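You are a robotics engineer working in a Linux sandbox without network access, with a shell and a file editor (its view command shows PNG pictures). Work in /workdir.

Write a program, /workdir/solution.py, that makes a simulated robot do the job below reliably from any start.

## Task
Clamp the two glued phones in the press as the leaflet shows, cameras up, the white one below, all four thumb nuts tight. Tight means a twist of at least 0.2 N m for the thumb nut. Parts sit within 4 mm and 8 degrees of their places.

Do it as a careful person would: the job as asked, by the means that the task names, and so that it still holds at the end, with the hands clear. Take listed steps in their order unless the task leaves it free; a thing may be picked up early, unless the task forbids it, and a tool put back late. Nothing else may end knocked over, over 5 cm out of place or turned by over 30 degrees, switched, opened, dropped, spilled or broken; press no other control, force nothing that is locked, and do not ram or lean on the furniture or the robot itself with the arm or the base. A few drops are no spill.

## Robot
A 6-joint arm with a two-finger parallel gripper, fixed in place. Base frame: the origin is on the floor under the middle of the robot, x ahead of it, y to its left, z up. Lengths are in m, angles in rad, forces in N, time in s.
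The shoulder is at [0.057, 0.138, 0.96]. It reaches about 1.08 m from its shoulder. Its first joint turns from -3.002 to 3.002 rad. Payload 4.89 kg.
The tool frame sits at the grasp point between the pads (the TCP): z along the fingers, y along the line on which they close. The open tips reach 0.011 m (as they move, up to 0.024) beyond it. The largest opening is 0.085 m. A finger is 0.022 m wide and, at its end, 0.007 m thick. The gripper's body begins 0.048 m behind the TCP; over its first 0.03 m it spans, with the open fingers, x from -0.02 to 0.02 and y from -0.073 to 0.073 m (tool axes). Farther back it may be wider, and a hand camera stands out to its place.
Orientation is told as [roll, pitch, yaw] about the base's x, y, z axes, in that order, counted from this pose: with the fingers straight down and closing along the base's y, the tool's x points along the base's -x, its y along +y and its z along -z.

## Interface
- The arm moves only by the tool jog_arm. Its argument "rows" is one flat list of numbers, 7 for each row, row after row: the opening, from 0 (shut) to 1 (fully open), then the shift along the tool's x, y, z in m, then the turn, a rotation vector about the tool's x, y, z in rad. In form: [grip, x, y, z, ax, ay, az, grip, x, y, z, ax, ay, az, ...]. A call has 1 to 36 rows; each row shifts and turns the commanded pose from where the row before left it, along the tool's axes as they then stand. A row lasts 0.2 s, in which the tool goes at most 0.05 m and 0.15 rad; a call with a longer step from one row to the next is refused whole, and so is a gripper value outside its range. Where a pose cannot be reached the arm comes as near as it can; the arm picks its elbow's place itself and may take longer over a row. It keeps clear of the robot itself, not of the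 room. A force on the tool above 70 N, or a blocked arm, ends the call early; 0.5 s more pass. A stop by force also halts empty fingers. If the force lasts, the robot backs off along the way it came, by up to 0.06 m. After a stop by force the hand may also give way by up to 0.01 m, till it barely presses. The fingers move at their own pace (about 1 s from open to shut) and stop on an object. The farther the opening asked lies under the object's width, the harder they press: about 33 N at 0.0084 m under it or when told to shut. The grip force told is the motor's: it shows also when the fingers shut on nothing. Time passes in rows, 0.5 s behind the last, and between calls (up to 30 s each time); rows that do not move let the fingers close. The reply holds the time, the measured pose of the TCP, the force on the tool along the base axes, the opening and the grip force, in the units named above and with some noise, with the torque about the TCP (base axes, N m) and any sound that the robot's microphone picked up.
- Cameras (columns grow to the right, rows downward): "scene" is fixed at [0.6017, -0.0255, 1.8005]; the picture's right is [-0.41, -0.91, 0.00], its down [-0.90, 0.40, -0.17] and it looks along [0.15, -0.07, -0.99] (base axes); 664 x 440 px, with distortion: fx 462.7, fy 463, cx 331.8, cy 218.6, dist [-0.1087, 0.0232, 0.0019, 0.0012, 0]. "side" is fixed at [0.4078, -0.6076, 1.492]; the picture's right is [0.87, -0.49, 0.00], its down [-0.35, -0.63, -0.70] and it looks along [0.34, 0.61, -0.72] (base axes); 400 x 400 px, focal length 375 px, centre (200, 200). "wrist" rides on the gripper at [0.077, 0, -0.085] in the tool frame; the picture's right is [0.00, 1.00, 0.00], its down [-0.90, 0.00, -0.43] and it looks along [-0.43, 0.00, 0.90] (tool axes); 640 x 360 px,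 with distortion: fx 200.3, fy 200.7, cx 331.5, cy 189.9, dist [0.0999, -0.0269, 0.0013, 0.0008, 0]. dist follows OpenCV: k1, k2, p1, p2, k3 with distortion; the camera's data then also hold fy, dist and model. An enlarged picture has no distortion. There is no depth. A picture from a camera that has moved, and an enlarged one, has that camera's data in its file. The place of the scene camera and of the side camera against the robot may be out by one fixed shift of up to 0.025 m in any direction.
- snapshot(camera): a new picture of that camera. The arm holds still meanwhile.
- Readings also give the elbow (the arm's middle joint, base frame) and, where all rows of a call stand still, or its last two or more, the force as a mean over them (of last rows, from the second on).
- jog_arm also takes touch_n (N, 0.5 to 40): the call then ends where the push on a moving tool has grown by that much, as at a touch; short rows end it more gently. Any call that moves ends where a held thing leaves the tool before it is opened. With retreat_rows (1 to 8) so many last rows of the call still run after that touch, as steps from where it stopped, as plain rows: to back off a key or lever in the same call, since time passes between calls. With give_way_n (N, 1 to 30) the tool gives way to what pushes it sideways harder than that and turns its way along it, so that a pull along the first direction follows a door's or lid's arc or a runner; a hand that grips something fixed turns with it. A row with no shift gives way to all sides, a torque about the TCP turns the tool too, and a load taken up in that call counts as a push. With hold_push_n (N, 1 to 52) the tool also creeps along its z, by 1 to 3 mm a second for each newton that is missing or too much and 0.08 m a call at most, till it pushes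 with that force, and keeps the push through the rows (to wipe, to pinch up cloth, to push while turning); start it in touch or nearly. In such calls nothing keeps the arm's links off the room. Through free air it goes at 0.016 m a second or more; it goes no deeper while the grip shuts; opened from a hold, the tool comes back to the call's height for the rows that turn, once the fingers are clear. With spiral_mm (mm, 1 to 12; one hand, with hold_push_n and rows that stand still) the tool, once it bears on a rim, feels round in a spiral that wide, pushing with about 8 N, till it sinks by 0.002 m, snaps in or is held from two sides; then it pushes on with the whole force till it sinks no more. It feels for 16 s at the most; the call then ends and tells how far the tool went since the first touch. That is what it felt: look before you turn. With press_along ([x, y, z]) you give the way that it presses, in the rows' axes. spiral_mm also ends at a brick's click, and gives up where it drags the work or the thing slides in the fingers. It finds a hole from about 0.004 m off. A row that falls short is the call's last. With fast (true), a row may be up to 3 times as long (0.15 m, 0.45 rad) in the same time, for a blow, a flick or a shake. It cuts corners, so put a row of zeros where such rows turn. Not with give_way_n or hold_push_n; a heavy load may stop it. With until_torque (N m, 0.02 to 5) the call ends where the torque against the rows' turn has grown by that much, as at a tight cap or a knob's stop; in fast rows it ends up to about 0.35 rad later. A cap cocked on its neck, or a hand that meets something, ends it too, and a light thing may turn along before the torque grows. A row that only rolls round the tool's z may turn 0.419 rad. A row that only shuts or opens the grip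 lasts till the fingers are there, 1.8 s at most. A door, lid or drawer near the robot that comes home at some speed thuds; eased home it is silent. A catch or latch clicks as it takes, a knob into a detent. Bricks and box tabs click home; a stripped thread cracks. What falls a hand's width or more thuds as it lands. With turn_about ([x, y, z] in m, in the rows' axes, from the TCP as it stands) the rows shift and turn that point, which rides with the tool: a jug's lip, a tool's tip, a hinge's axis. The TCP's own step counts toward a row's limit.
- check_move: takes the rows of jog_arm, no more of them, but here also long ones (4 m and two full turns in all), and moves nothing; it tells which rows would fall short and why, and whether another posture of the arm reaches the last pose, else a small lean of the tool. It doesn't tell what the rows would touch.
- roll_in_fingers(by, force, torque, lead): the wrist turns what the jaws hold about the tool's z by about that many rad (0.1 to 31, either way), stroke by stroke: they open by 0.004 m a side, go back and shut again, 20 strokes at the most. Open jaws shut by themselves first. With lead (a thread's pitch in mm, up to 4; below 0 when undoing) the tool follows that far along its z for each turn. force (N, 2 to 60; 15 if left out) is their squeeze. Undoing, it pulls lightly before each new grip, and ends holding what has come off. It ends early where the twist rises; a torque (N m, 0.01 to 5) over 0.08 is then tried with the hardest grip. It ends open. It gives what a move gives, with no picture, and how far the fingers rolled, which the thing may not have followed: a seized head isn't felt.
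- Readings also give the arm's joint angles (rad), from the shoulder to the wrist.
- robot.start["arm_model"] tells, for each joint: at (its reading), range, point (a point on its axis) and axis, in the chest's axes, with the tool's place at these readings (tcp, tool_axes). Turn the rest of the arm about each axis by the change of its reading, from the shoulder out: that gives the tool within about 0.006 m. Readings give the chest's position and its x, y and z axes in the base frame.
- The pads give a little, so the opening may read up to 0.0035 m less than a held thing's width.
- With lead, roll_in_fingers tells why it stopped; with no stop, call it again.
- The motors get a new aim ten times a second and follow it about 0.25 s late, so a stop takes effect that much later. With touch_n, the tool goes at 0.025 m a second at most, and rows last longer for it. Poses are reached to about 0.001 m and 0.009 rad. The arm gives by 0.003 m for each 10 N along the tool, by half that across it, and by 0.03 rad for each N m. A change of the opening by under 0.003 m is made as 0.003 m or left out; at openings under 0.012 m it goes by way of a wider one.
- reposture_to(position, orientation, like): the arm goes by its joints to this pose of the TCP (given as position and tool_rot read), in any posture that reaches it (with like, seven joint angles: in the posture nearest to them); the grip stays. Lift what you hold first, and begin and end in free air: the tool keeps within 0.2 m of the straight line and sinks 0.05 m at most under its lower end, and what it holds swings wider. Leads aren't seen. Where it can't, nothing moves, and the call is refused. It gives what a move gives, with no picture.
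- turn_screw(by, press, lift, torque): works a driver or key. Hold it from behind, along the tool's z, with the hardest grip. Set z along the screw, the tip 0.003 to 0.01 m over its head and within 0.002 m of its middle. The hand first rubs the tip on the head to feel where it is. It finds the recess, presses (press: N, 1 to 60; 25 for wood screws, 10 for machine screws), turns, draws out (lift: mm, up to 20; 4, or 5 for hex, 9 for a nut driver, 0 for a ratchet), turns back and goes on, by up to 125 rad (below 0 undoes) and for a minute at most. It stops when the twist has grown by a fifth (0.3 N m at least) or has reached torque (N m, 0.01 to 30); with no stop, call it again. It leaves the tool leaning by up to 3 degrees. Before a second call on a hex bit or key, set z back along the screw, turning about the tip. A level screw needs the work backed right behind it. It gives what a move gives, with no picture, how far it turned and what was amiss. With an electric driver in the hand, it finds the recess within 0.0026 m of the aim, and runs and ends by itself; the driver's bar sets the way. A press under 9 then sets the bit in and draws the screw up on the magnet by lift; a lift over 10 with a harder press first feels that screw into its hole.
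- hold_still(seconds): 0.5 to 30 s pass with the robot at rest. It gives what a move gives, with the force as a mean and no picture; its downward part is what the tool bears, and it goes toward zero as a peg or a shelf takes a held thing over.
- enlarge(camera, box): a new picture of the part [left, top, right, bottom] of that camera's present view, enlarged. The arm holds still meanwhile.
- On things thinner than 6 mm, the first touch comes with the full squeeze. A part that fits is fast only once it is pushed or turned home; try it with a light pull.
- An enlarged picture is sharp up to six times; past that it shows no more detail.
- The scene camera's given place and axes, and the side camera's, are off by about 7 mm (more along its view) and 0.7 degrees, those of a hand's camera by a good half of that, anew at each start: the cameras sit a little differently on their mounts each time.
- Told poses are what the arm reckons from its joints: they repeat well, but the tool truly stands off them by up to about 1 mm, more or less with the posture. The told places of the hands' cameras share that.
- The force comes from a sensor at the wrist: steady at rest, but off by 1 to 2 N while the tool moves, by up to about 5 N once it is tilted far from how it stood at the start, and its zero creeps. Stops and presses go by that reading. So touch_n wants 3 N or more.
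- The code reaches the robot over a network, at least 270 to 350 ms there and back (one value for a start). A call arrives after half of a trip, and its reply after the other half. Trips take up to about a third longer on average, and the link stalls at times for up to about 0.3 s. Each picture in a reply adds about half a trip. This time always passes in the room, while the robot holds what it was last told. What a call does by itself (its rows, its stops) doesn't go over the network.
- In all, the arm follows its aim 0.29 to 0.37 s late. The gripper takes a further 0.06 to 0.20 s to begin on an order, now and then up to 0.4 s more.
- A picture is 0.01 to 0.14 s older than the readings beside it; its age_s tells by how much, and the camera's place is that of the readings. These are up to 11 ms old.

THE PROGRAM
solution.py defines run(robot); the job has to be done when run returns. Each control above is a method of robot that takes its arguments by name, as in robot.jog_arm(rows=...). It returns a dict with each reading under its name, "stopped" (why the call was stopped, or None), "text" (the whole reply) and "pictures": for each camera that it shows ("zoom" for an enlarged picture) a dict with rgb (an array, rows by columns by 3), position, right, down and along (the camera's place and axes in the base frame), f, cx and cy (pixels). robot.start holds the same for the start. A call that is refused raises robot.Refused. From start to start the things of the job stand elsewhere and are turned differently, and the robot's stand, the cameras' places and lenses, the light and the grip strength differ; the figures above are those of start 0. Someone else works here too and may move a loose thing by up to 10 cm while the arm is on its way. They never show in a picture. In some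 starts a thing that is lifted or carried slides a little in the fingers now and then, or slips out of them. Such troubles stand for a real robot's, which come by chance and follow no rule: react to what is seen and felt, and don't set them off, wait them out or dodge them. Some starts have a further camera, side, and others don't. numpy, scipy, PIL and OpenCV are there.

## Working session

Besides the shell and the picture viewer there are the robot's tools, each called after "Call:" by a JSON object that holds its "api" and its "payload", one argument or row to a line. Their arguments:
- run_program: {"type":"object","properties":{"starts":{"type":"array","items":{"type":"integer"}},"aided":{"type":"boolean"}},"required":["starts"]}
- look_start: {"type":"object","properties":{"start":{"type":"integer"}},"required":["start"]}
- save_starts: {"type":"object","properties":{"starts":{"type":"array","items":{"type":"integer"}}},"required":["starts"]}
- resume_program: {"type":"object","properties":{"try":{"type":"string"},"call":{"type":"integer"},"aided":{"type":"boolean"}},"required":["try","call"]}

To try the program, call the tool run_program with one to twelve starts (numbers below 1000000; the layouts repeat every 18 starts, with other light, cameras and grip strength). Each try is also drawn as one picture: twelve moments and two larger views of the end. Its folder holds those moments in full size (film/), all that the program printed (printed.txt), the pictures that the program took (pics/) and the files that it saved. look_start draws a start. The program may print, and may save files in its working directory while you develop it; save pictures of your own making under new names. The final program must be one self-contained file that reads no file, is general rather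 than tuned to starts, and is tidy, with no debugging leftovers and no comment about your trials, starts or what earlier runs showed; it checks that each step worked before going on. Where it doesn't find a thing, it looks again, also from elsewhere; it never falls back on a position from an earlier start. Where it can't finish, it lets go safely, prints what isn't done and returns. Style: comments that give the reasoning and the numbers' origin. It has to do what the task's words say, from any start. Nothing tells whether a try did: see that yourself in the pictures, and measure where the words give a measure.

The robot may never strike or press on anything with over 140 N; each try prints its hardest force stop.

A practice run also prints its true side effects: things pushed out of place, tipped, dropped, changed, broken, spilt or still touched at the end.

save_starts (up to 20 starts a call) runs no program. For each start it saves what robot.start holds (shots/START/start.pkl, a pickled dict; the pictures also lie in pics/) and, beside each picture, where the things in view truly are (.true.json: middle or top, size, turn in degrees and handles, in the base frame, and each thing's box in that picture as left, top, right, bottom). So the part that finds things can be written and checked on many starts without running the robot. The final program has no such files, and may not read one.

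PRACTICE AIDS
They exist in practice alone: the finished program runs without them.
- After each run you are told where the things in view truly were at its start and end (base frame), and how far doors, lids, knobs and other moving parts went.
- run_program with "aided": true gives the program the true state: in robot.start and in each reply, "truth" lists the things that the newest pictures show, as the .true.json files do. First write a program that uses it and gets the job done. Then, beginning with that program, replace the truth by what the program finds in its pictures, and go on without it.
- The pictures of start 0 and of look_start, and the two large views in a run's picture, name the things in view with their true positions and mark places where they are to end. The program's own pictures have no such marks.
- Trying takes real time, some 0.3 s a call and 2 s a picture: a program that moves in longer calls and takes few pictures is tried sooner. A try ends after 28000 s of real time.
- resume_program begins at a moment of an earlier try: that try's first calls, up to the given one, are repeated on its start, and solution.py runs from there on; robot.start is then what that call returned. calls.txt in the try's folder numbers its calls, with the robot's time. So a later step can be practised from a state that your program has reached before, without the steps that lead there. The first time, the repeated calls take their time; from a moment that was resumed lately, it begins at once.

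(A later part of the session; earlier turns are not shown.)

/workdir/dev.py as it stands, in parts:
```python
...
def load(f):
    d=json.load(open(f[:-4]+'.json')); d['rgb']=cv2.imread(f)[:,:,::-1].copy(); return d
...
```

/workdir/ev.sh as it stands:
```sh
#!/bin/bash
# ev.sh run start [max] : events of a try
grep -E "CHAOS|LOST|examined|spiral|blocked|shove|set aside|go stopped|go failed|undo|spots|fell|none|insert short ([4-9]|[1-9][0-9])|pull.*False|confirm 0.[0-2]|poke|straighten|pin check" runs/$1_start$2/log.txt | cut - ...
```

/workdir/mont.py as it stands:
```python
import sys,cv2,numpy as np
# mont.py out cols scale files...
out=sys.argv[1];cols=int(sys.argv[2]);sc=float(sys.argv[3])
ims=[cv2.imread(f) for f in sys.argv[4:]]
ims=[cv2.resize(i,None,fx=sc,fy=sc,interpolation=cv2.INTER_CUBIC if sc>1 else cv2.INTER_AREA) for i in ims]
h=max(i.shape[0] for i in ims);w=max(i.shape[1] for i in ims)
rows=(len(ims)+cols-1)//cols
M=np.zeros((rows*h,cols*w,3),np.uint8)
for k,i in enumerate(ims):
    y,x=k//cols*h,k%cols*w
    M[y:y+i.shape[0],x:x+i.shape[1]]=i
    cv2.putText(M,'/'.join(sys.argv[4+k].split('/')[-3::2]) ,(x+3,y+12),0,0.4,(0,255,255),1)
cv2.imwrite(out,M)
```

```bash
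cd /workdir && for s in 1 2 7 9; do echo "--- $s"; ./ev.sh 015 $s 30 130; done
```

```text
--- 1
 130.1 CHAOS drop silicone pad [-0. -1. 46.]
 133.4 insert short 21.6  [0.4, -0.6, 0.6] 0.0464
 133.4 LOST silicone pad 0.0464 [ 0.3  1.  62.1] [  -0.2 -180.     0.2] 
 160.1 examined silicone pad [-0.  0.] score 0.85 at [ 1.6 -0.8 22.1] lean 0 s014 TRUTH off [-1. -2.  0.] tilt 0
 160.1 fell into its seat
 184.7 CHAOS drop white phone [-0. -0. 95.]
 188.1 insert short 60.3  [-0.2, -0.2, 0.9] 0.0484
 188.1 LOST white phone 0.0484 [  1.2   0.8 107.1] [ -0.3 180.   -0.2] 
 214.3 examined white phone [-0.  0.] score 0.68 at [ 1.3 -1.5 33.8] lean 7 s018 TRUTH off [-2. -2.  3.] tilt 0
 229.8 LOST white phone 0.046 [ 1.6 -6.2 54.5] [   0.7 -179.6  -11.6] stopped in row 1: the held thing left the tool; the commande
 257.1 examined white phone [ 1. -3.] score 0.81 at [ 1.2  1.1 32. ] lean 1 s019 TRUTH off [-1. -1.  1.] tilt 0
 257.1 fell into its seat
 279.8 CHAOS drop silicone pad [ 0. -0. 67.]
 283.1 insert short 22.5  [-0.2, -0.1, 1.0] 0.0464
 283.1 LOST silicone pad 0.0464 [ 2.4  0.9 80.3] [-1.000e-01 -1.797e+02  2.000e-01] 
 309.7 examined silicone pad [0. 0.] score 0.71 at [ 2.7 -0.7 41.9] lean 2 s023 TRUTH off [-2. -2.  2.] tilt 0
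 309.7 fell into its seat
 324.7 go stopped: stopped in row 7: the held thing left the tool; the commanded pose is  0.0484
 324.7 LOST green phone 0.0484 [220.5 -70.1 141.6] [-10.7 179.6   0.2] stopped in row 7: the held thing left the tool; the command
 349.4 examined green phone [221. -70.] score 0.90 at [220.2 -67.5   5.7] lean 1 s026 TRUTH off [-2. -1.  1.] tilt 0
 420.9 CHAOS drop silicone pad [-27.  -4. 128.]
 424.3 go stopped: the held thing left the tool 0.046
 424.3 LOST silicone pad 0.046 [ -4.   -0.9 147.2] [ -1.9 179.9  -0.2] 
 450.4 examined silicone pad [-4. -1.] score 0.93 at [-28.8  -2.5  61.7] lean 3 s030 TRUTH off [-0. -1.  0.] tilt 4
 467.2   best of 2: none
 475.9 set aside short -0.8 lean 0 at [-241.  -69.    6.] True
 652.5 CHAOS drop thumb nut [ -48. -126.  135.]
 655.9 go stopped: the held thing left the tool 0.0172
 655.9 LOST thumb nut 0.0172 [ -40.2 -113.4  152.7] [-1.753e+02  3.990e+01 -1.000e-01] 
 678.5 examined thumb nut [ -40. -113.] score 0.38 at [ -48.  -125.3   12.5] lean 87 s051 TRUTH off [0. 0. 6.] tilt 0
--- 2
  91.6 CHAOS drop stop pin [ 70.   1. 118.]
  94.9 LOST stop pin 0.0 [ 70.    0.4 117.3] [ 126.7 -127.3    0.4] 
 119.8 examined stop pin [69.  1.] score 0.73 at [64.  24.7 23.1] lean 90 s011 TRUTH off [ 1.  1. -0.] tilt 90
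 142.8   best of 36: none
 149.6 set aside short -0.3 lean 90 at [ -28. -122.    6.] True
 181.8 examined stop pin [ -28. -122.] score 0.66 at [ -21.7 -148.1    5.7] lean 90 s012 TRUTH off [ 1. -0.  0.] tilt 90
 272.1 insert short 65.8 stopped in row 4: the force on the tool changed by [0.2, -0.6, -0.9] 0.0568
 369.1 go stopped: stopped in row 12: the held thing left the tool; the commanded pose is 0.044
 369.1 LOST silicone pad 0.044 [-17.6   1.  147.6] [179.7   6.4  -0.2] stopped in row 12: the held thing left the tool; the comman
 391.0 examined silicone pad [-18.   1.] score 0.95 at [-83.2   2.6  53.4] lean 53 s029 TRUTH off [ 1.  1. -0.] tilt 53
 409.6   best of 2: none
 416.7 set aside short -0.5 lean 7 at [-221.  -89.    8.] True
 445.9 examined silicone pad [-221.  -89.] score 0.78 at [-221.5  -87.4    7.7] lean 7 s030 TRUTH off [ 1. -0.  3.] tilt 0
 445.9   best of 17490: none
--- 7
  68.9 CHAOS drop stop pin [-70.   0.  50.]
  72.3 insert short 12.6  [0.0, -0.5, 0.1] 0.0
  72.3 LOST stop pin 0.0 [-68.5   3.7  85.6] [ 115.3 -137.1    0.9] 
  97.4 examined stop pin [-70.   1.] score 0.70 at [-70.2   0.1  32.8] lean 1 s008 TRUTH off [1. 1. 0.] tilt 0
  97.4 fell into its seat
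 177.7 CHAOS drop white phone [ 23. -15. 130.]
 181.0 go stopped: the held thing left the tool 0.0483
 181.0 LOST white phone 0.0483 [  4.3  -1.8 146.7] [ -1.3 179.9   0.2] 
 207.0 examined white phone [ 4. -2.] score 0.00 at [ 50.7 205.4  32.4] lean 93 s017 TRUTH off [211. -20. -21.] tilt 72
 213.8   spots [[302.0, -222.0], [334.0, 162.0], [-430.0, -264.0], [312.0, -98.0], [128.0, -236.0]]
 236.1 examined white phone [ 302. -222.] score 0.31 at [ 296.1 -176.4   26.4] lean 80 s018 TRUTH off [-115. -111.   22.] tilt 0
 239.4   best of 30: none
 266.8 examined white phone [334. 162.] score 0.13 at [245.8 296.   32.4] lean 97 s019 TRUTH off [357. -61.  28.] tilt 0
 294.8 examined white phone [-430. -264.] score 0.23 at [-353.6 -420.5   46. ] lean 85 s020 TRUTH off [-415.  385.   -7.] tilt 72
 319.5 examined white phone [-354. -420.] score 0.11 at [-435.  -340.5   65.1] lean 91 s021 TRUTH off [-335.  466.   12.] tilt 72
 343.1 examined white phone [312. -98.] score 0.33 at [ 297.  -121.    28.9] lean 85 s022 TRUTH off [ -60. -112.   25.] tilt 0
 370.4 examined white phone [ 128. -236.] score 0.00 at [ 356.3 -238.    25.2] lean 92 s023 TRUTH off [-177. -171.   21.] tilt 0
 396.0 examined white phone [   0. -140.] score 0.00 at [  50.3 -228.2   25.2] lean 97 s024 TRUTH off [-167.  135.   21.] tilt 0
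 420.9 examined white phone [-220.   30.] score 0.14 at [-146.8  228.8   42.1] lean 153 s025 TRUTH off [234. 177. -11.] tilt 72
 446.4 examined white phone [-220. -140.] score 0.15 at [-209.1 -369.    35.4] lean 91 s026 TRUTH off [-364.  240.  -18.] tilt 72
 472.1 examined white phone [-209. -369.] score 0.15 at [-385.2 -468.5   30.7] lean 92 s027 TRUTH off [-463.  416.  -23.] tilt 72
 496.8 examined white phone [220.  30.] score 0.14 at [228.8 249.6  65.9] lean 106 s028 TRUTH off [311. -44.  62.] tilt 0
 521.2 examined white phone [ 220. -140.] score 0.00 at [ 275.  -222.6   24.9] lean 85 s029 TRUTH off [-162.  -90.   21.] tilt 0
--- 9
  97.3 CHAOS drop stop pin [-94.  58. 152.]
 100.9 go stopped: the held thing left the tool 0.0
 100.9 LOST stop pin 0.0 [-61.4  46.3 185.8] [-1.268e+02  1.276e+02 -1.000e-01] 
 123.9 examined stop pin [-61.  46.] score 0.67 at [-50.9 155.1   4.5] lean 88 s010 TRUTH off [ 3.  0. -1.] tilt 90
 149.0 examined stop pin [-51. 155.] score 0.64 at [-50.7 155.4   5.6] lean 89 s011 TRUTH off [3. 0. 0.] tilt 90
 179.3 set aside short 0.7 lean 90 at [-185. -130.    5.] True
 204.6 examined stop pin [-185. -130.] score 0.66 at [-201.5 -151.3    5. ] lean 90 s012 TRUTH off [ 1.  0. -0.] tilt 90
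 407.0 CHAOS drop press plate [ 0. -0. 97.]
 410.4 insert short 28.6  [0.0, 0.3, 0.2] 0.0153
 410.4 LOST press plate 0.0153 [ -0.3   1.1 124. ] [-117.7  136.1    0.4] 
 434.3 examined press plate [-0. -0.] score 0.84 at [ 0.  -0.8 66.1] lean 179 s032 TRUTH off [  1.   0. -25.] tilt 1
 434.3   best of 6120: none
```

```bash
cd /workdir && python3 mont.py v/a.jpg 1 0.9 runs/015_start1/s051_found.jpg runs/015_start7/s017_found.jpg runs/015_start9/s032_found.jpg runs/015_start2/s030_found.jpg; grep -B12 "examined press plate" runs/015_start9/log.txt | cut -c1-120; grep -B11 -m1 "examined thumb nut" runs/015_start1/log.txt | cut -c1-120;  grep -B7 -m1 "examined white" runs/015_start7/log.txt | cut -c1-120
```

```text
 403.2 held press plate 0.92 [ 1.8 -0.4 -1.4] [ 0.  -0.1  0. ]
 403.2   steady 0.64 [ 1.5  0.3 -0. ] [-0.  0.  0.] s031
 403.2   best of 2 (0.0s) cost -0.0/0.5 gap 9.2 yaw/lean -8.0 [ 0. -0.  0.] spare 0.227 j6 -0.24 w 24.0 True
 405.8 settle [-0.35 -0.13  0.24]
 407.0 CHAOS drop press plate [ 0. -0. 97.]
 410.4 insert short 28.6  [0.0, 0.3, 0.2] 0.0153
 410.4 LOST press plate 0.0153 [ -0.3   1.1 124. ] [-117.7  136.1    0.4] 
 414.0 === mount press plate real 476
 434.3    hypothesis like 0.91 share 0.83 sunk -4.1 lean 1 [ 740. -130.  796.]
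 434.3    hypothesis like 0.91 share 0.83 sunk -4.1 lean 179 [ 740. -130.  796.]
 434.3    hypothesis like 0.85 share 0.83 sunk -4.1 lean 1 [ 740. -130.  796.]
 434.3    hypothesis like 0.85 share 0.84 sunk -4.1 lean 179 [ 740. -130.  796.]
 434.3 examined press plate [-0. -0.] score 0.84 at [ 0.  -0.8 66.1] lean 179 s032 TRUTH off [  1.   0. -25.] tilt 1
 659.2 === mount thumb nut real 798
 678.5    hypothesis like 0.90 share 0.56 sunk 4.2 lean 80 [665.  16. 740.]
 678.5    hypothesis like 0.90 share 0.52 sunk 3.1 lean 106 [664.  15. 741.]
 678.5    hypothesis like 0.90 share 0.49 sunk 3.4 lean 102 [665.  16. 741.]
 678.5    hypothesis like 0.90 share 0.59 sunk 3.8 lean 84 [664.  14. 740.]
 678.5    hypothesis like 0.90 share 0.48 sunk 3.0 lean 97 [664.  16. 741.]
 678.5    hypothesis like 0.90 share 0.54 sunk 2.9 lean 91 [665.  15. 741.]
 678.5    hypothesis like 0.90 share 0.48 sunk 3.3 lean 101 [664.  15. 741.]
 678.5    hypothesis like 0.90 share 0.38 sunk 0.8 lean 87 [664.  17. 743.]
 678.5    hypothesis like 0.90 share 0.54 sunk 3.6 lean 83 [664.  16. 740.]
 678.5    hypothesis like 0.90 share 0.57 sunk 3.8 lean 79 [665.  15. 740.]
 678.5 examined thumb nut [ -40. -113.] score 0.38 at [ -48.  -125.3   12.5] lean 87 s051 TRUTH off [0. 0. 6.] tilt 0
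 184.3 === mount white phone real 215
 207.0    hypothesis like 0.53 share 0.16 sunk 14.9 lean 93 [997. -30. 763.]
 207.0    hypothesis like 0.65 share 0.15 sunk 4.9 lean 157 [998. -49. 789.]
 207.0    hypothesis like 0.53 share 0.13 sunk 12.7 lean 107 [1033.  -39.  753.]
 207.0    hypothesis like 0.66 share 0.00 sunk -20.9 lean 159 [1050.  -55.  787.]
 207.0    hypothesis like 0.66 share 0.00 sunk -42.2 lean 17 [1072.  -49.  785.]
 207.0    lens [0. 0.]
 207.0 examined white phone [ 4. -2.] score 0.00 at [ 50.7 205.4  32.4] lean 93 s017 TRUTH off [211. -20. -21.] tilt 72
```

View /workdir/v/a.jpg

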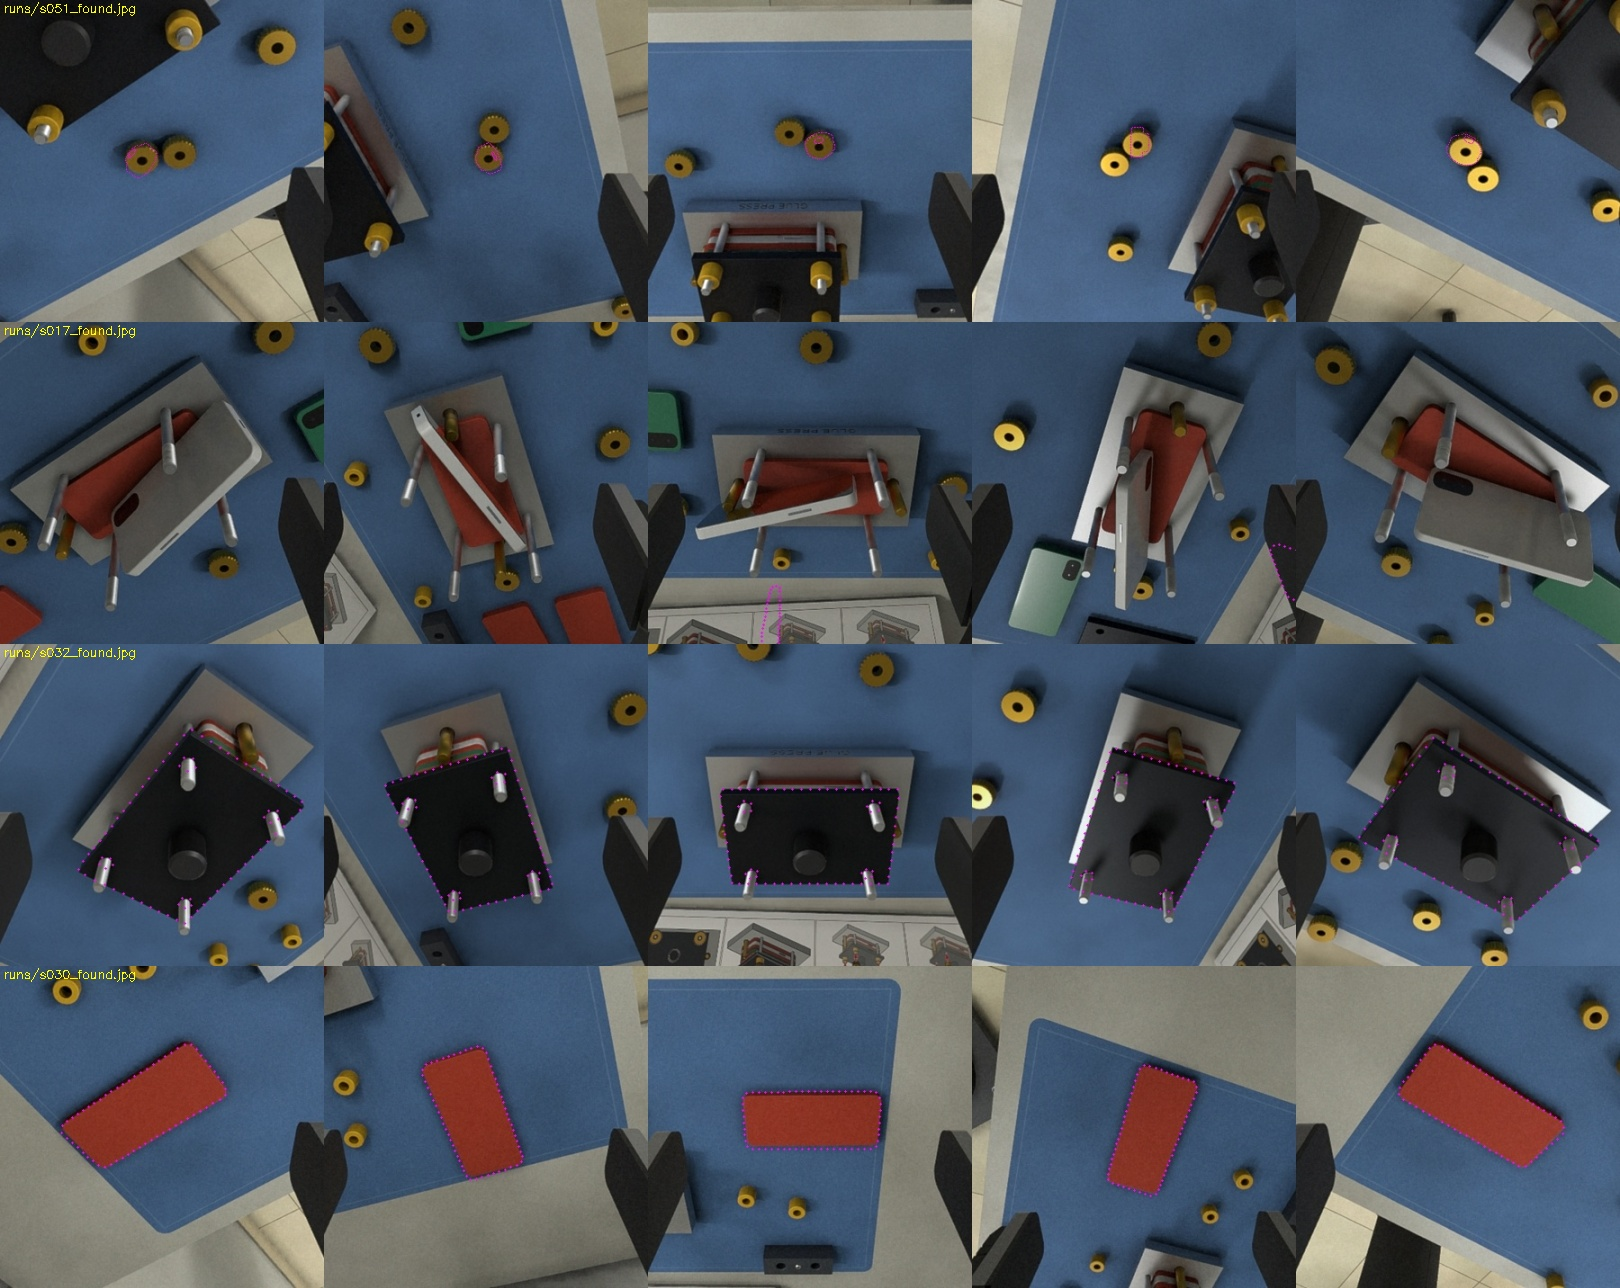

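```bash
cd /workdir && for s in 11 15; do echo "--- $s"; ./ev.sh 015 $s 24 125; done; echo --- 14;  ./ev.sh 015 14 60 125 | tail -38
```

```text
--- 11
 149.5 CHAOS drop white phone [ -0.  -0. 103.]
 153.2 LOST white phone 0.0483 [ -0.9  -0.2 119.5] [  -0.5 -179.5    0.2] 
 179.1 examined white phone [-0. -0.] score 0.66 at [-1.8 -0.2 33.4] lean 6 s017 TRUTH off [-1. -1.  2.] tilt 0
 195.2 LOST white phone 0.0486 [-2.5 -5.8 53.6] [-1.000e-01 -1.793e+02 -1.010e+01] 
 224.4 examined white phone [-2. -3.] score 0.59 at [-1.1  0.5 37.1] lean 7 s018 TRUTH off [ 0. -2.  6.] tilt 0
 242.2 LOST white phone 0.0493 [-2.   4.2 54.1] [173.4  -1.4   2.5] 
 265.0 examined white phone [-1.  2.] score 0.78 at [-2.3 -0.5 31.7] lean 1 s019 TRUTH off [ 1. -1.  0.] tilt 0
 265.0 fell into its seat
 282.3 CHAOS drop silicone pad [ -1.  -1. 128.]
 286.3 LOST silicone pad 0.0464 [-6.000e-01  1.000e-01  1.235e+02] [   0.2 -179.5   -0.4] 
 312.2 examined silicone pad [-1.  0.] score 0.86 at [-1.6  1.4 40.1] lean 1 s023 TRUTH off [ 1. -1. -0.] tilt 0
 312.2 fell into its seat
 363.7 CHAOS drop silicone pad [-155.   75.  130.]
 367.0 go stopped: the held thing left the tool 0.0461
 367.0 LOST silicone pad 0.0461 [-124.4   60.6  147.1] [  36.7 -176.2   -0.2] 
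 390.9 examined silicone pad [-124.   61.] score 0.93 at [-154.4   56.2   14.2] lean 8 s029 TRUTH off [ 0. -1. -0.] tilt 9
 409.3   best of 2: none
 417.4 set aside short -3.0 lean 7 at [-241.  -87.    8.] True
 442.2 examined silicone pad [-241.  -87.] score 0.87 at [-240.2  -86.3    4.8] lean 0 s030 TRUTH off [ 1. -1.  0.] tilt 0
 486.0 CHAOS drop press plate [103.  27. 128.]
 489.1 go stopped: the held thing left the tool 0.0154
 489.1 LOST press plate 0.0154 [ 68.7  18.1 160.3] [ 38.8 175.8   0. ] 
 515.7 examined press plate [69. 18.] score 0.83 at [120.1  33.3  35.1] lean 152 s034 TRUTH off [ -4.  10. -23.] tilt 29
 550.2 set aside short -22.5 lean 45 at [212. -60.  56.] True
--- 15
  95.0 CHAOS drop stop pin [-225.  104.  152.]
  98.5 go stopped: the held thing left the tool 0.0
  98.5 LOST stop pin 0.0 [-191.9   92.6  184.8] [ 127.4 -127.1    0.5] 
 122.5 examined stop pin [-192.   92.] score 0.83 at [-279.1  137.1    5. ] lean 90 s010 TRUTH off [ 1.  1. -1.] tilt 90
 147.8 examined stop pin [-279.  137.] score 0.80 at [-278.8  136.8    5.2] lean 90 s011 TRUTH off [ 1.  1. -1.] tilt 90
 201.2 CHAOS drop silicone pad [  1.  -1. 130.]
 205.2 LOST silicone pad 0.0462 [ -0.7   0.5 123. ] [ 1.8e+02 -1.0e-01  5.0e-01] 
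 227.2 examined silicone pad [-1. -0.] score 0.86 at [ 0.   0.8 22.3] lean 0 s016 TRUTH off [ 0.  1. -0.] tilt 0
 227.2 fell into its seat
 242.8 CHAOS drop white phone [ 229. -180.  127.]
 246.1 go stopped: the held thing left the tool 0.0483
 246.1 LOST white phone 0.0483 [ 228.4 -180.5  146.8] [-10.6 179.6   0. ] 
 269.7 examined white phone [ 229. -180.] score 0.79 at [ 227.5 -180.3    9. ] lean 7 s019 TRUTH off [-1.  1.  3.] tilt 0
 284.9 LOST white phone 0.0493 [ 207.6 -184.4   27.7] [   9.9 -178.8  -11.4] 
 310.4 examined white phone [ 227. -180.] score 0.70 at [ 229.9 -175.     8.8] lean 7 s020 TRUTH off [-0. -1.  3.] tilt 0
 332.1 LOST white phone 0.0479 [ 210.2 -179.    27.9] [-172.3   -8.1    0.4] stopped in row 1: the held thing left the tool; 
 353.8 examined white phone [ 230. -175.] score 0.96 at [ 226.5 -166.6    6. ] lean 0 s021 TRUTH off [0. 1. 0.] tilt 0
 373.5   best of 1: none
 380.0 set aside short -0.2 lean 0 at [  56. -109.    0.] True
 405.7 CHAOS drop white phone [-0.  0. 95.]
 409.1 insert short 61.0  [-0.4, 0.0, 0.9] 0.0483
 409.1 LOST white phone 0.0483 [ -8.6  -0.4 107.6] [  -0.  -179.7   -0. ] 
 435.5 examined white phone [1. 0.] score 0.68 at [-0.3 -0.9 34.2] lean 7 s025 TRUTH off [-1.  0.  2.] tilt 0
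 452.5 LOST white phone 0.0493 [-0.6 -5.1 53.8] [   0.8 -179.6  -11.2] stopped in row 1: the held thing left the tool; the co
--- 14
 152.2 examined silicone pad [ 0. -0.] score 0.93 at [12.5  0.  48.1] lean 32 s014 TRUTH off [ 1. -1. -0.] tilt 32
 170.9   best of 2: none
 177.8 set aside short 0.6 lean 7 at [-183. -126.    8.] True
 206.2 examined silicone pad [-183. -126.] score 0.89 at [-183.2 -123.7    4.5] lean 0 s015 TRUTH off [1. 0. 0.] tilt 0
 406.8 insert short 23.7 stopped in row 5: the force on the tool changed by [-0.9, -1.1, 0.6] 0.0168
 411.2 spiral short 1.5 [-0.8  0.3] time_s: 411.2
 504.8 insert short 23.7 stopped in row 5: the force on the tool changed by [-2.0, 0.4, -1.0] 0.0168
 524.0 spiral short -0.2 [-2.  -0.3] time_s: 524.0
 541.9 CHAOS drop thumb nut [ -64. -147.  114.]
 545.3 go stopped: the held thing left the tool 0.0168
 545.3 LOST thumb nut 0.0168 [ -63.9 -146.9  148.7] [  75.7 -163.2   -0.3] 
 571.1 examined thumb nut [ -64. -146.] score 0.40 at [ -65.8 -145.2   13.8] lean 89 s046 TRUTH off [4. 0. 7.] tilt 0
 602.2 set aside short 2.0 lean 8 at [-204.  -65.    1.] True
 630.6 examined thumb nut [-204.  -65.] score 0.91 at [-203.4  -66.5   12.9] lean 90 s047 TRUTH off [ 1. -0.  1.] tilt 90
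 658.3 set aside short 1.1 lean 15 at [196.  -8.   2.] True
 690.0 examined thumb nut [196.  -8.] score 0.48 at [194.   -7.7  11.8] lean 98 s048 TRUTH off [-1.  3.  5.] tilt 0
 718.7 set aside short -0.8 lean 38 at [213. -28.   8.] True
 746.3 examined thumb nut [213. -28.] score 0.43 at [233.9 -16.5  13.6] lean 63 s049 TRUTH off [1. 1. 5.] tilt 0
 773.5 set aside short 1.3 lean 8 at [235. -86.   5.] True
 801.5 examined thumb nut [235. -86.] score 0.46 at [251.6 -84.1  11.5] lean 87 s050 TRUTH off [2. 2. 4.] tilt 0
 828.5 set aside short 0.1 lean 38 at [233. -84.   7.] True
 857.2 examined thumb nut [233. -84.] score 0.50 at [250.3 -94.1  11.6] lean 111 s051 TRUTH off [-2.  1.  5.] tilt 0
 886.7 set aside short 2.0 lean 90 at [194. -12.  13.] True
 912.3 examined thumb nut [194. -12.] score 0.47 at [199.3   2.8  12.8] lean 64 s052 TRUTH off [-0.  2.  5.] tilt 0
 939.0 set aside short 0.1 lean 0 at [236. -86.   6.] True
 966.0 CHAOS drop thumb nut [ 47.  33. 112.]
1128.5 undo time_s: 1128.5
1193.2 undo time_s: 1193.2
1196.3 undo time_s: 1196.3
1196.3 LOST thumb nut 0.0 [ 47.1  33.3 127. ] [169.1  58.6  -0.9] the jaws are shut, and hold nothing
1218.2 examined thumb nut [47. 33.] score 0.97 at [48.3 33.3 97.6] lean 1 s056 TRUTH off [ 1. -0. -0.] tilt 0
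1231.1 LOST thumb nut 0.0149 [ 48.1  33.6 140. ] [ -74.  -164.    -0.3] stopped in row 6: the held thing left the tool; the c
1259.1 examined thumb nut [48. 33.] score 0.97 at [48.3 33.4 97.6] lean 1 s057 TRUTH off [ 1. -0. -0.] tilt 0
1272.6 LOST thumb nut 0.0172 [ 48.2  33.6 141.8] [ 36.5 176.1  -0.3] stopped in row 6: the held thing left the tool; the comm
1300.3 examined thumb nut [48. 34.] score 0.96 at [48.3 33.5 97.5] lean 0 s058 TRUTH off [ 1. -0. -0.] tilt 0
1313.6 LOST thumb nut 0.0168 [ 48.2  34.  144.2] [114.4 138.8   0.3] stopped in row 7: the held thing left the tool; the comm
1343.7 examined thumb nut [48. 34.] score 0.97 at [47.7 34.6 97.5] lean 0 s059 TRUTH off [ 0. -1. -0.] tilt 0
1357.7 LOST thumb nut 0.0168 [ 47.3  35.1 134.3] [ -2.8 179.9   0. ] stopped in row 4: the held thing left the tool; the comm
```

```bash
cd /workdir && awk '$1>955 && $1<1232' runs/015_start14/log.txt | grep -v hypothesis | cut -c1-170 | grep -vE "^(position|tool_rot|contact|moment|gripper|joint|elbow|chest)" | head -50; grep -A12 "undo" runs/015_start14/log.txt | head -30 | cut -c1-200
```

```text
 955.1 gripped 0.0268 True [-0.2  0.  27.6] [-115.7 -137.9    0. ] [-0.6, -1.0, 0.7]
 957.5   best of 12 (0.0s) cost -8.5/-2.8 gap 4.0 yaw/lean 140.0 [ 0. -0.  0.] spare 0.084 j6 -2.82 w 26.0 True
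 964.1 held thumb nut 0.81 [-0.5 -0.3  0.9] [ 0.  -0.4  0. ]
 964.1   steady 0.8 [ 0.1 -0.3  0. ] [ 0.  0. -0.] s055
 964.1   best of 11 (0.0s) cost -8.5/-3.4 gap 3.7 yaw/lean 140.0 [ 0. -0.  0.] spare 0.084 j6 -2.82 w 26.0 True
 966.0 CHAOS drop thumb nut [ 47.  33. 112.]
 971.0 nut sunk -5.6 [-0.1, -1.1, 0.7]
 974.8 first stroke sunk -4.4 None [0.1, -0.5, 0.2]
 976.4 pull sunk -4.4 True [-0.4, -1.4, -0.4]
 989.4 stroke 0 short 14.1 [-0.3  0.1] [-1.2, 0.4, 0.2] 0.0248 
1000.5 stroke 1 short 12.4 [0.5 0. ] [2.2, -0.1, 0.1] 0.0248 
1010.9 stroke 2 short 11.0 [-0.5 -0.1] [-0.6, 0.5, -0.4] 0.0268 
1021.9 stroke 3 short 9.7 [-1.5  0.4] [-5.5, 0.7, 2.6] 0.0252 
1032.9 stroke 4 short 8.3 [-2.2  0.4] [-8.4, 0.1, 2.5] 0.0248 
1043.8 stroke 5 short 7.3 [-0.4 -0.8] [-0.7, -1.4, 1.6] 0.0248 stopped in row 10: the torque grew by the amount a
1050.8 stroke 6 short 7.4 [-0.9 -1.1] [-0.7, -0.7, -0.1] 0.0268 stopped in row 3: the torque grew by the amount as
1056.4 stroke 7 short 7.5 [-0.8 -0.9] [0.4, -0.8, 0.2] 0.0268 stopped in row 3: the torque grew by the amount as
1128.5 undo time_s: 1128.5
1193.2 undo time_s: 1193.2
1196.3 undo time_s: 1196.3
1196.3 LOST thumb nut 0.0 [ 47.1  33.3 127. ] [169.1  58.6  -0.9] the jaws are shut, and hold nothing
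1200.1 === mount thumb nut real 1791
1218.2 examined thumb nut [47. 33.] score 0.97 at [48.3 33.3 97.6] lean 1 s056 TRUTH off [ 1. -0. -0.] tilt 0
1218.2   best of 528 (0.7s) cost 0.8/1.6 gap 8.9 yaw/lean -139.0 [0. 0. 0.] spare 0.083 j6 2.04 w 26.0 True
1229.3 gripped 0.0268 True [-0.5 -0.  28.9] [ 89.9 155.7   0.2] [-1.8, 1.5, 0.7]
1231.1 LOST thumb nut 0.0149 [ 48.1  33.6 140. ] [ -74.  -164.    -0.3] stopped in row 6: the held thing left the tool; the commande
1128.5 undo time_s: 1128.5
position: [0.8731, -0.178, 0.8512]
tool_rot: [-0.007, -0.007, 2.234]
contact_force: [0.3, -0.9, -0.3]
mean force: [0.14, -0.57, -0.52]
moment: [0.09, 0.07, 0.01]
gripper_width: 0.0408
gripper_force: 0.0
joint angles: [-0.38, 0.953, 0.0, 0.911, 1.862, 1.562, -2.615]
elbow: [0.3839, -0.
1193.2 undo time_s: 1193.2
position: [0.8731, -0.1775, 0.8542]
tool_rot: [0.014, -0.016, 2.238]
contact_force: [-0.1, -0.3, 0.2]
mean force: [-0.28, -0.42, 1.39]
moment: [0.02, 0.03, -0.02]
gripper_width: 0.0408
gripper_force: 0.0
joint angles: [-0.375, 0.963, 0.0, 0.878, 1.82, 1.574, -2.613]
elbow: [0.3869, -0
1196.3 undo time_s: 1196.3
position: [0.8742, -0.1772, 0.8568]
tool_rot: [0.014, -0.016, 2.238]
contact_force: [-0.4, -1.0, 0.1]
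mean force: [0.07, -0.8, 1.0]
moment: [0.07, -0.02, -0.02]
gripper_width: 0.0
gripper_force: 23.1
joint angles: [-0.375, 0.963, 0.0, 0.869, 1.813, 1.574, -2.613]
elbow: [0.3869, -0.12
```

```bash
cd /workdir && awk '$1>515 && $1<720' runs/015_start11/log.txt | grep -v hypothesis | cut -c1-170 | head -40; echo; awk '$1>505 && $1<580' runs/015_start0/log.txt | grep -v hypothesis | cut -c1-170 | head -40
```

```text
 515.7 examined press plate [69. 18.] score 0.83 at [120.1  33.3  35.1] lean 152 s034 TRUTH off [ -4.  10. -23.] tilt 29
 515.7   best of 1394 (0.4s) cost 27.8/28.2 gap 10.9 yaw/lean -131.0 [55. 23.  0.] spare 0.449 j6 1.88 w 11.0 False
 531.2 gripped 0.0125 False [ 6.4 12.7 61.7] [ 36.6 -88.6 109.4] [0.8, -2.5, 3.9]
 535.8   best of 504 (0.5s) cost 10.7/11.1 gap 16.9 yaw/lean -45.0 [-57.  -0.   0.] spare 0.153 j6 0.80 w 8.0 True
 550.2 set aside short -22.5 lean 45 at [212. -60.  56.] True
 555.7 === mount press plate real 635
 577.8 examined press plate [212. -60.] score 0.90 at [209.  -50.5  28.1] lean 180 s035 TRUTH off [ 1.  0. -1.] tilt 180
 577.8   best of 5452 (0.9s) cost 47.5/47.5 gap 52.3 yaw/lean 165.0 [ 0. -8.  0.] spare 0.259 j6 2.83 w 24.0 True
 591.3 gripped 0.0154 False [-10.4   0.   -0.3] [  -6.8    5.2 -104.8] [0.3, 0.1, 0.3]
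 591.3 LOST press plate 0.0154 [212.2 -40.7  30.4] [139.1 106.5  -8.9] 
 595.6 === mount press plate real 677
 618.9 examined press plate [210. -51.] score 0.84 at [ 163.5 -137.3   28.1] lean 180 s036 TRUTH off [ 1. -0. -1.] tilt 180
 644.1 examined press plate [ 164. -137.] score 0.91 at [ 163.7 -137.4   28.1] lean 0 s037 TRUTH off [ 0. -0. 25.] tilt 180
 644.1   best of 24 (0.2s) cost 0.2/0.3 gap 47.8 yaw/lean 164.0 [0. 0. 0.] spare 0.399 j6 2.78 w 24.0 True
 656.1 gripped 0.0147 False [-0.4 -0.  35.5] [-1.095e+02  1.427e+02 -1.000e-01] [0.4, -0.3, -0.1]
 656.1 LOST press plate 0.0147 [ 163.4 -137.    60.6] [-1.430e+02 -1.092e+02 -1.000e-01] 
 660.2 === mount press plate real 744
 683.4 examined press plate [ 163. -137.] score 0.91 at [ 163.9 -137.4   28. ] lean 180 s038 TRUTH off [ 1. -0. -1.] tilt 180
 683.4   best of 5424 (0.9s) cost 47.5/47.7 gap 33.6 yaw/lean -166.0 [-0. -8.  0.] spare 0.366 j6 2.32 w 24.0 True
 695.2 blocked [ -0.2   0.  -26.6] [0.6, -0.1, 0.2]
 696.6 === mount press plate real 781

 508.0    lens [0.98 1.01 1.05 1.12 1.15]
 508.0 examined green phone [173. -32.] score 0.81 at [175.2 -25.7   5.9] lean 2 s029 TRUTH off [-0.  0.  1.] tilt 0
 508.0   best of 391 (0.4s) cost 3.4/4.6 gap 11.0 yaw/lean 73.0 [-0. -7.  0.] spare 0.146 j6 -1.75 w 57.0 True
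 524.9 gripped 0.0567 True [ 1.2  0.  22. ] [179.6  -0.  -11.6] [0.7, 0.5, 0.7]
 529.5   best of 1 (0.0s) cost -0.0/8.2 gap 1.0 yaw/lean 90.0 [ 0. -7.  0.] spare 0.141 j6 -1.83 w 57.0 True
 531.6 held green phone 0.92 [ 0.9  0.3 -0.8] [ 0.1 -0.2  0.2]
 531.6   steady 0.81 [ 0.7  0.3 -0.1] [-0.  -0.4  0.2] s030
 531.6   best of 1 (0.0s) cost -0.0/9.3 gap 0.4 yaw/lean 90.0 [ 0. -7.  0.] spare 0.141 j6 -1.83 w 57.0 True
 534.1 settle [-0.56  0.09 -0.15]
 536.8 settle [0.34 0.09 0.25]
 538.4 insert short 47.5 stopped in row 4: the force on the tool changed by [-0.6, 0.5, 0.1] 0.0567
 538.4   best of 1 (0.0s) cost -0.0/9.3 gap 0.4 yaw/lean 90.0 [ 0. -7.  0.] spare 0.141 j6 -1.83 w 57.0 True
 541.0 held green phone 0.88 [-0.  -0.  -0.1] [ 0.1  0.2 -0. ]
 541.0   steady 0.89 [-0.1 -0.  -0. ] [0.  0.1 0. ] s031
 541.0   best of 1 (0.0s) cost -0.0/9.4 gap 0.3 yaw/lean 90.0 [ 0. -7.  0.] spare 0.141 j6 -1.83 w 57.0 True
 543.5 settle [-0.74 -0.25  0.27]
 546.2 settle [ 0.36 -0.45  0.27]
 548.9 settle [ 0.16 -0.35  0.07]
 550.5 insert short 47.5 stopped in row 4: the force on the tool changed by [0.5, 0.3, -1.2] 0.0567
 550.5   best of 1 (0.0s) cost -0.0/9.4 gap 0.3 yaw/lean 90.0 [ 0. -7.  0.] spare 0.141 j6 -1.83 w 57.0 True
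 553.3 held green phone 0.86 [ 0.   0.  -0.1] [0.  0.2 0. ]
 553.3   steady 0.87 [-0.  0. -0.] [-0.   0.1  0.1] s032
 553.3   best of 1 (0.0s) cost -0.0/9.4 gap 0.3 yaw/lean 90.0 [ 0. -7.  0.] spare 0.139 j6 -1.83 w 57.0 True
 555.8 settle [-0.51 -0.24 -0.02]
 558.5 settle [ 0.69 -0.54  0.18]
 561.2 settle [-0.11 -0.34  0.18]
 562.7 insert short 48.1 stopped in row 4: the force on the tool changed by [-0.1, -0.1, 0.6] 0.0567
 562.7   best of 1 (0.0s) cost -0.0/9.4 gap 0.3 yaw/lean 90.0 [ 0. -7.  0.] spare 0.140 j6 -1.83 w 57.0 True
 565.4 held green phone 0.95 [ 0.1 -0.  -0.1] [ 0.1  0.1 -0.1]
 565.4   steady 0.94 [ 0.1 -0.  -0. ] [ 0.   0.  -0.1] s033
 565.4   best of 1 (0.0s) cost -0.0/9.5 gap 0.3 yaw/lean 90.0 [ 0. -7.  0.] spare 0.141 j6 -1.83 w 57.0 True
 567.9 settle [-0.1  -0.21  0.08]
 572.0 insert short 0.6 stopped in row 14: the force on the tool changed b [0.6, -0.2, 0.5] 0.0567
 575.3 confirm 0.88
 575.3 === mount silicone pad real 644
 575.3   best of 30 (0.0s) cost 0.0/10.0 gap 25.8 yaw/lean 10.0 [0. 0. 0.] spare 0.044 j6 0.01 w 55.0 True
 578.8 sight silicone pad 0.99 [0.1 0.8 0.1] [0.  0.  0.3] s034
 578.8   best of 30 (0.0s) cost 0.0/10.0 gap 26.7 yaw/lean 10.0 [0. 0. 0.] spare 0.043 j6 0.00 w 55.0 True
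```

```bash
cd /workdir; ls runs/015*/*.pkl | wc -l; du -sh runs; df -h . | tail -1; python3 - <<'EOF'
import pickle
d=pickle.load(open('runs/015_start14/s047.pkl','rb'))
print(d.keys()); print(d['truth'][:3]); print(d['mounted'][0], d['views'][0].keys())
EOF
cat dev.py | head -30; python3 mont.py v/a.jpg 1 1.0 runs/015_start14/s047_found.jpg runs/015_start14/s056_found.jpg
```

```text
139
1.6G	runs
/dev/vda        252G  3.0G   79G   4% /
dict_keys(['kind', 'spot', 'views', 'loose', 'mounted', 'rack', 'press', 'mat', 'surroundings', 'aim', 'truth'])
[{'name': 'silicone pad', 'centre': [0.841, -0.129, 0.752], 'size': [0.128, 0.057, 0.008], 'yaw': -90.0, 'tilt': 0, 'foot_top_z': [0.748, 0.756]}, {'name': 'glued phone', 'centre': [0.84, -0.131, 0.761], 'size': [0.128, 0.057, 0.01], 'yaw': -89.0, 'tilt': 0, 'foot_top_z': [0.756, 0.766]}, {'name': 'silicone pad', 'centre': [0.84, -0.131, 0.77], 'size': [0.128, 0.057, 0.008], 'yaw': -89.0, 'tilt': 0, 'foot_top_z': [0.765, 0.774]}]
('stop pin', array([[ 3.51377542e-05,  9.99999999e-01,  0.00000000e+00,
         8.40867402e-01],
       [-9.99999999e-01,  3.51377542e-05,  0.00000000e+00,
        -6.01303507e-02],
       [ 0.00000000e+00,  0.00000000e+00,  1.00000000e+00,
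         7.35783219e-01],
       [ 0.00000000e+00,  0.00000000e+00,  0.00000000e+00,
         1.00000000e+00]]), False) dict_keys(['rgb', 'soft', 'told', 'camera', 'focal', 'centre', 'dist', 'clear'])
import glob,json,cv2,numpy as np
src=''.join(open(f).read() for f in sorted(glob.glob('/workdir/parts/*.py')))
exec(compile(src,'solution','exec'))
def load(f):
    d=json.load(open(f[:-4]+'.json')); d['rgb']=cv2.imread(f)[:,:,::-1].copy(); return d
def draw(view,items,sc=1):
    im=cv2.resize(view.rgb[:,:,::-1].astype(np.uint8),None,fx=sc,fy=sc,interpolation=cv2.INTER_CUBIC)
    c=cv2.resize(view.clear,None,fx=sc,fy=sc,interpolation=cv2.INTER_NEAREST)
    im[c==0,1]=np.minimum(im[c==0,1].astype(int)+40,255)
    for kind,fr,txt in items:
        P,N=contour(view,kind,fr);uv=(view.project(apply(fr,P))+.5)*sc-.5
        for u in uv: cv2.circle(im,(int(round(u[0])),int(round(u[1]))),1 if sc>1 else 0,(255,0,255),-1)
        if txt: cv2.putText(im,txt,tuple(int(a) for a in np.clip(uv.mean(0),10,2000)),0,.45,(0,255,255),1)
    return im
def tile(ims,cols):
    h=max(i.shape[0] for i in ims);w=max(i.shape[1] for i in ims)
    M=np.zeros(((len(ims)+cols-1)//cols*h,cols*w,3),np.uint8)
    for k,i in enumerate(ims): M[k//cols*h:k//cols*h+i.shape[0],k%cols*w:k%cols*w+i.shape[1]]=i
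    return M
```

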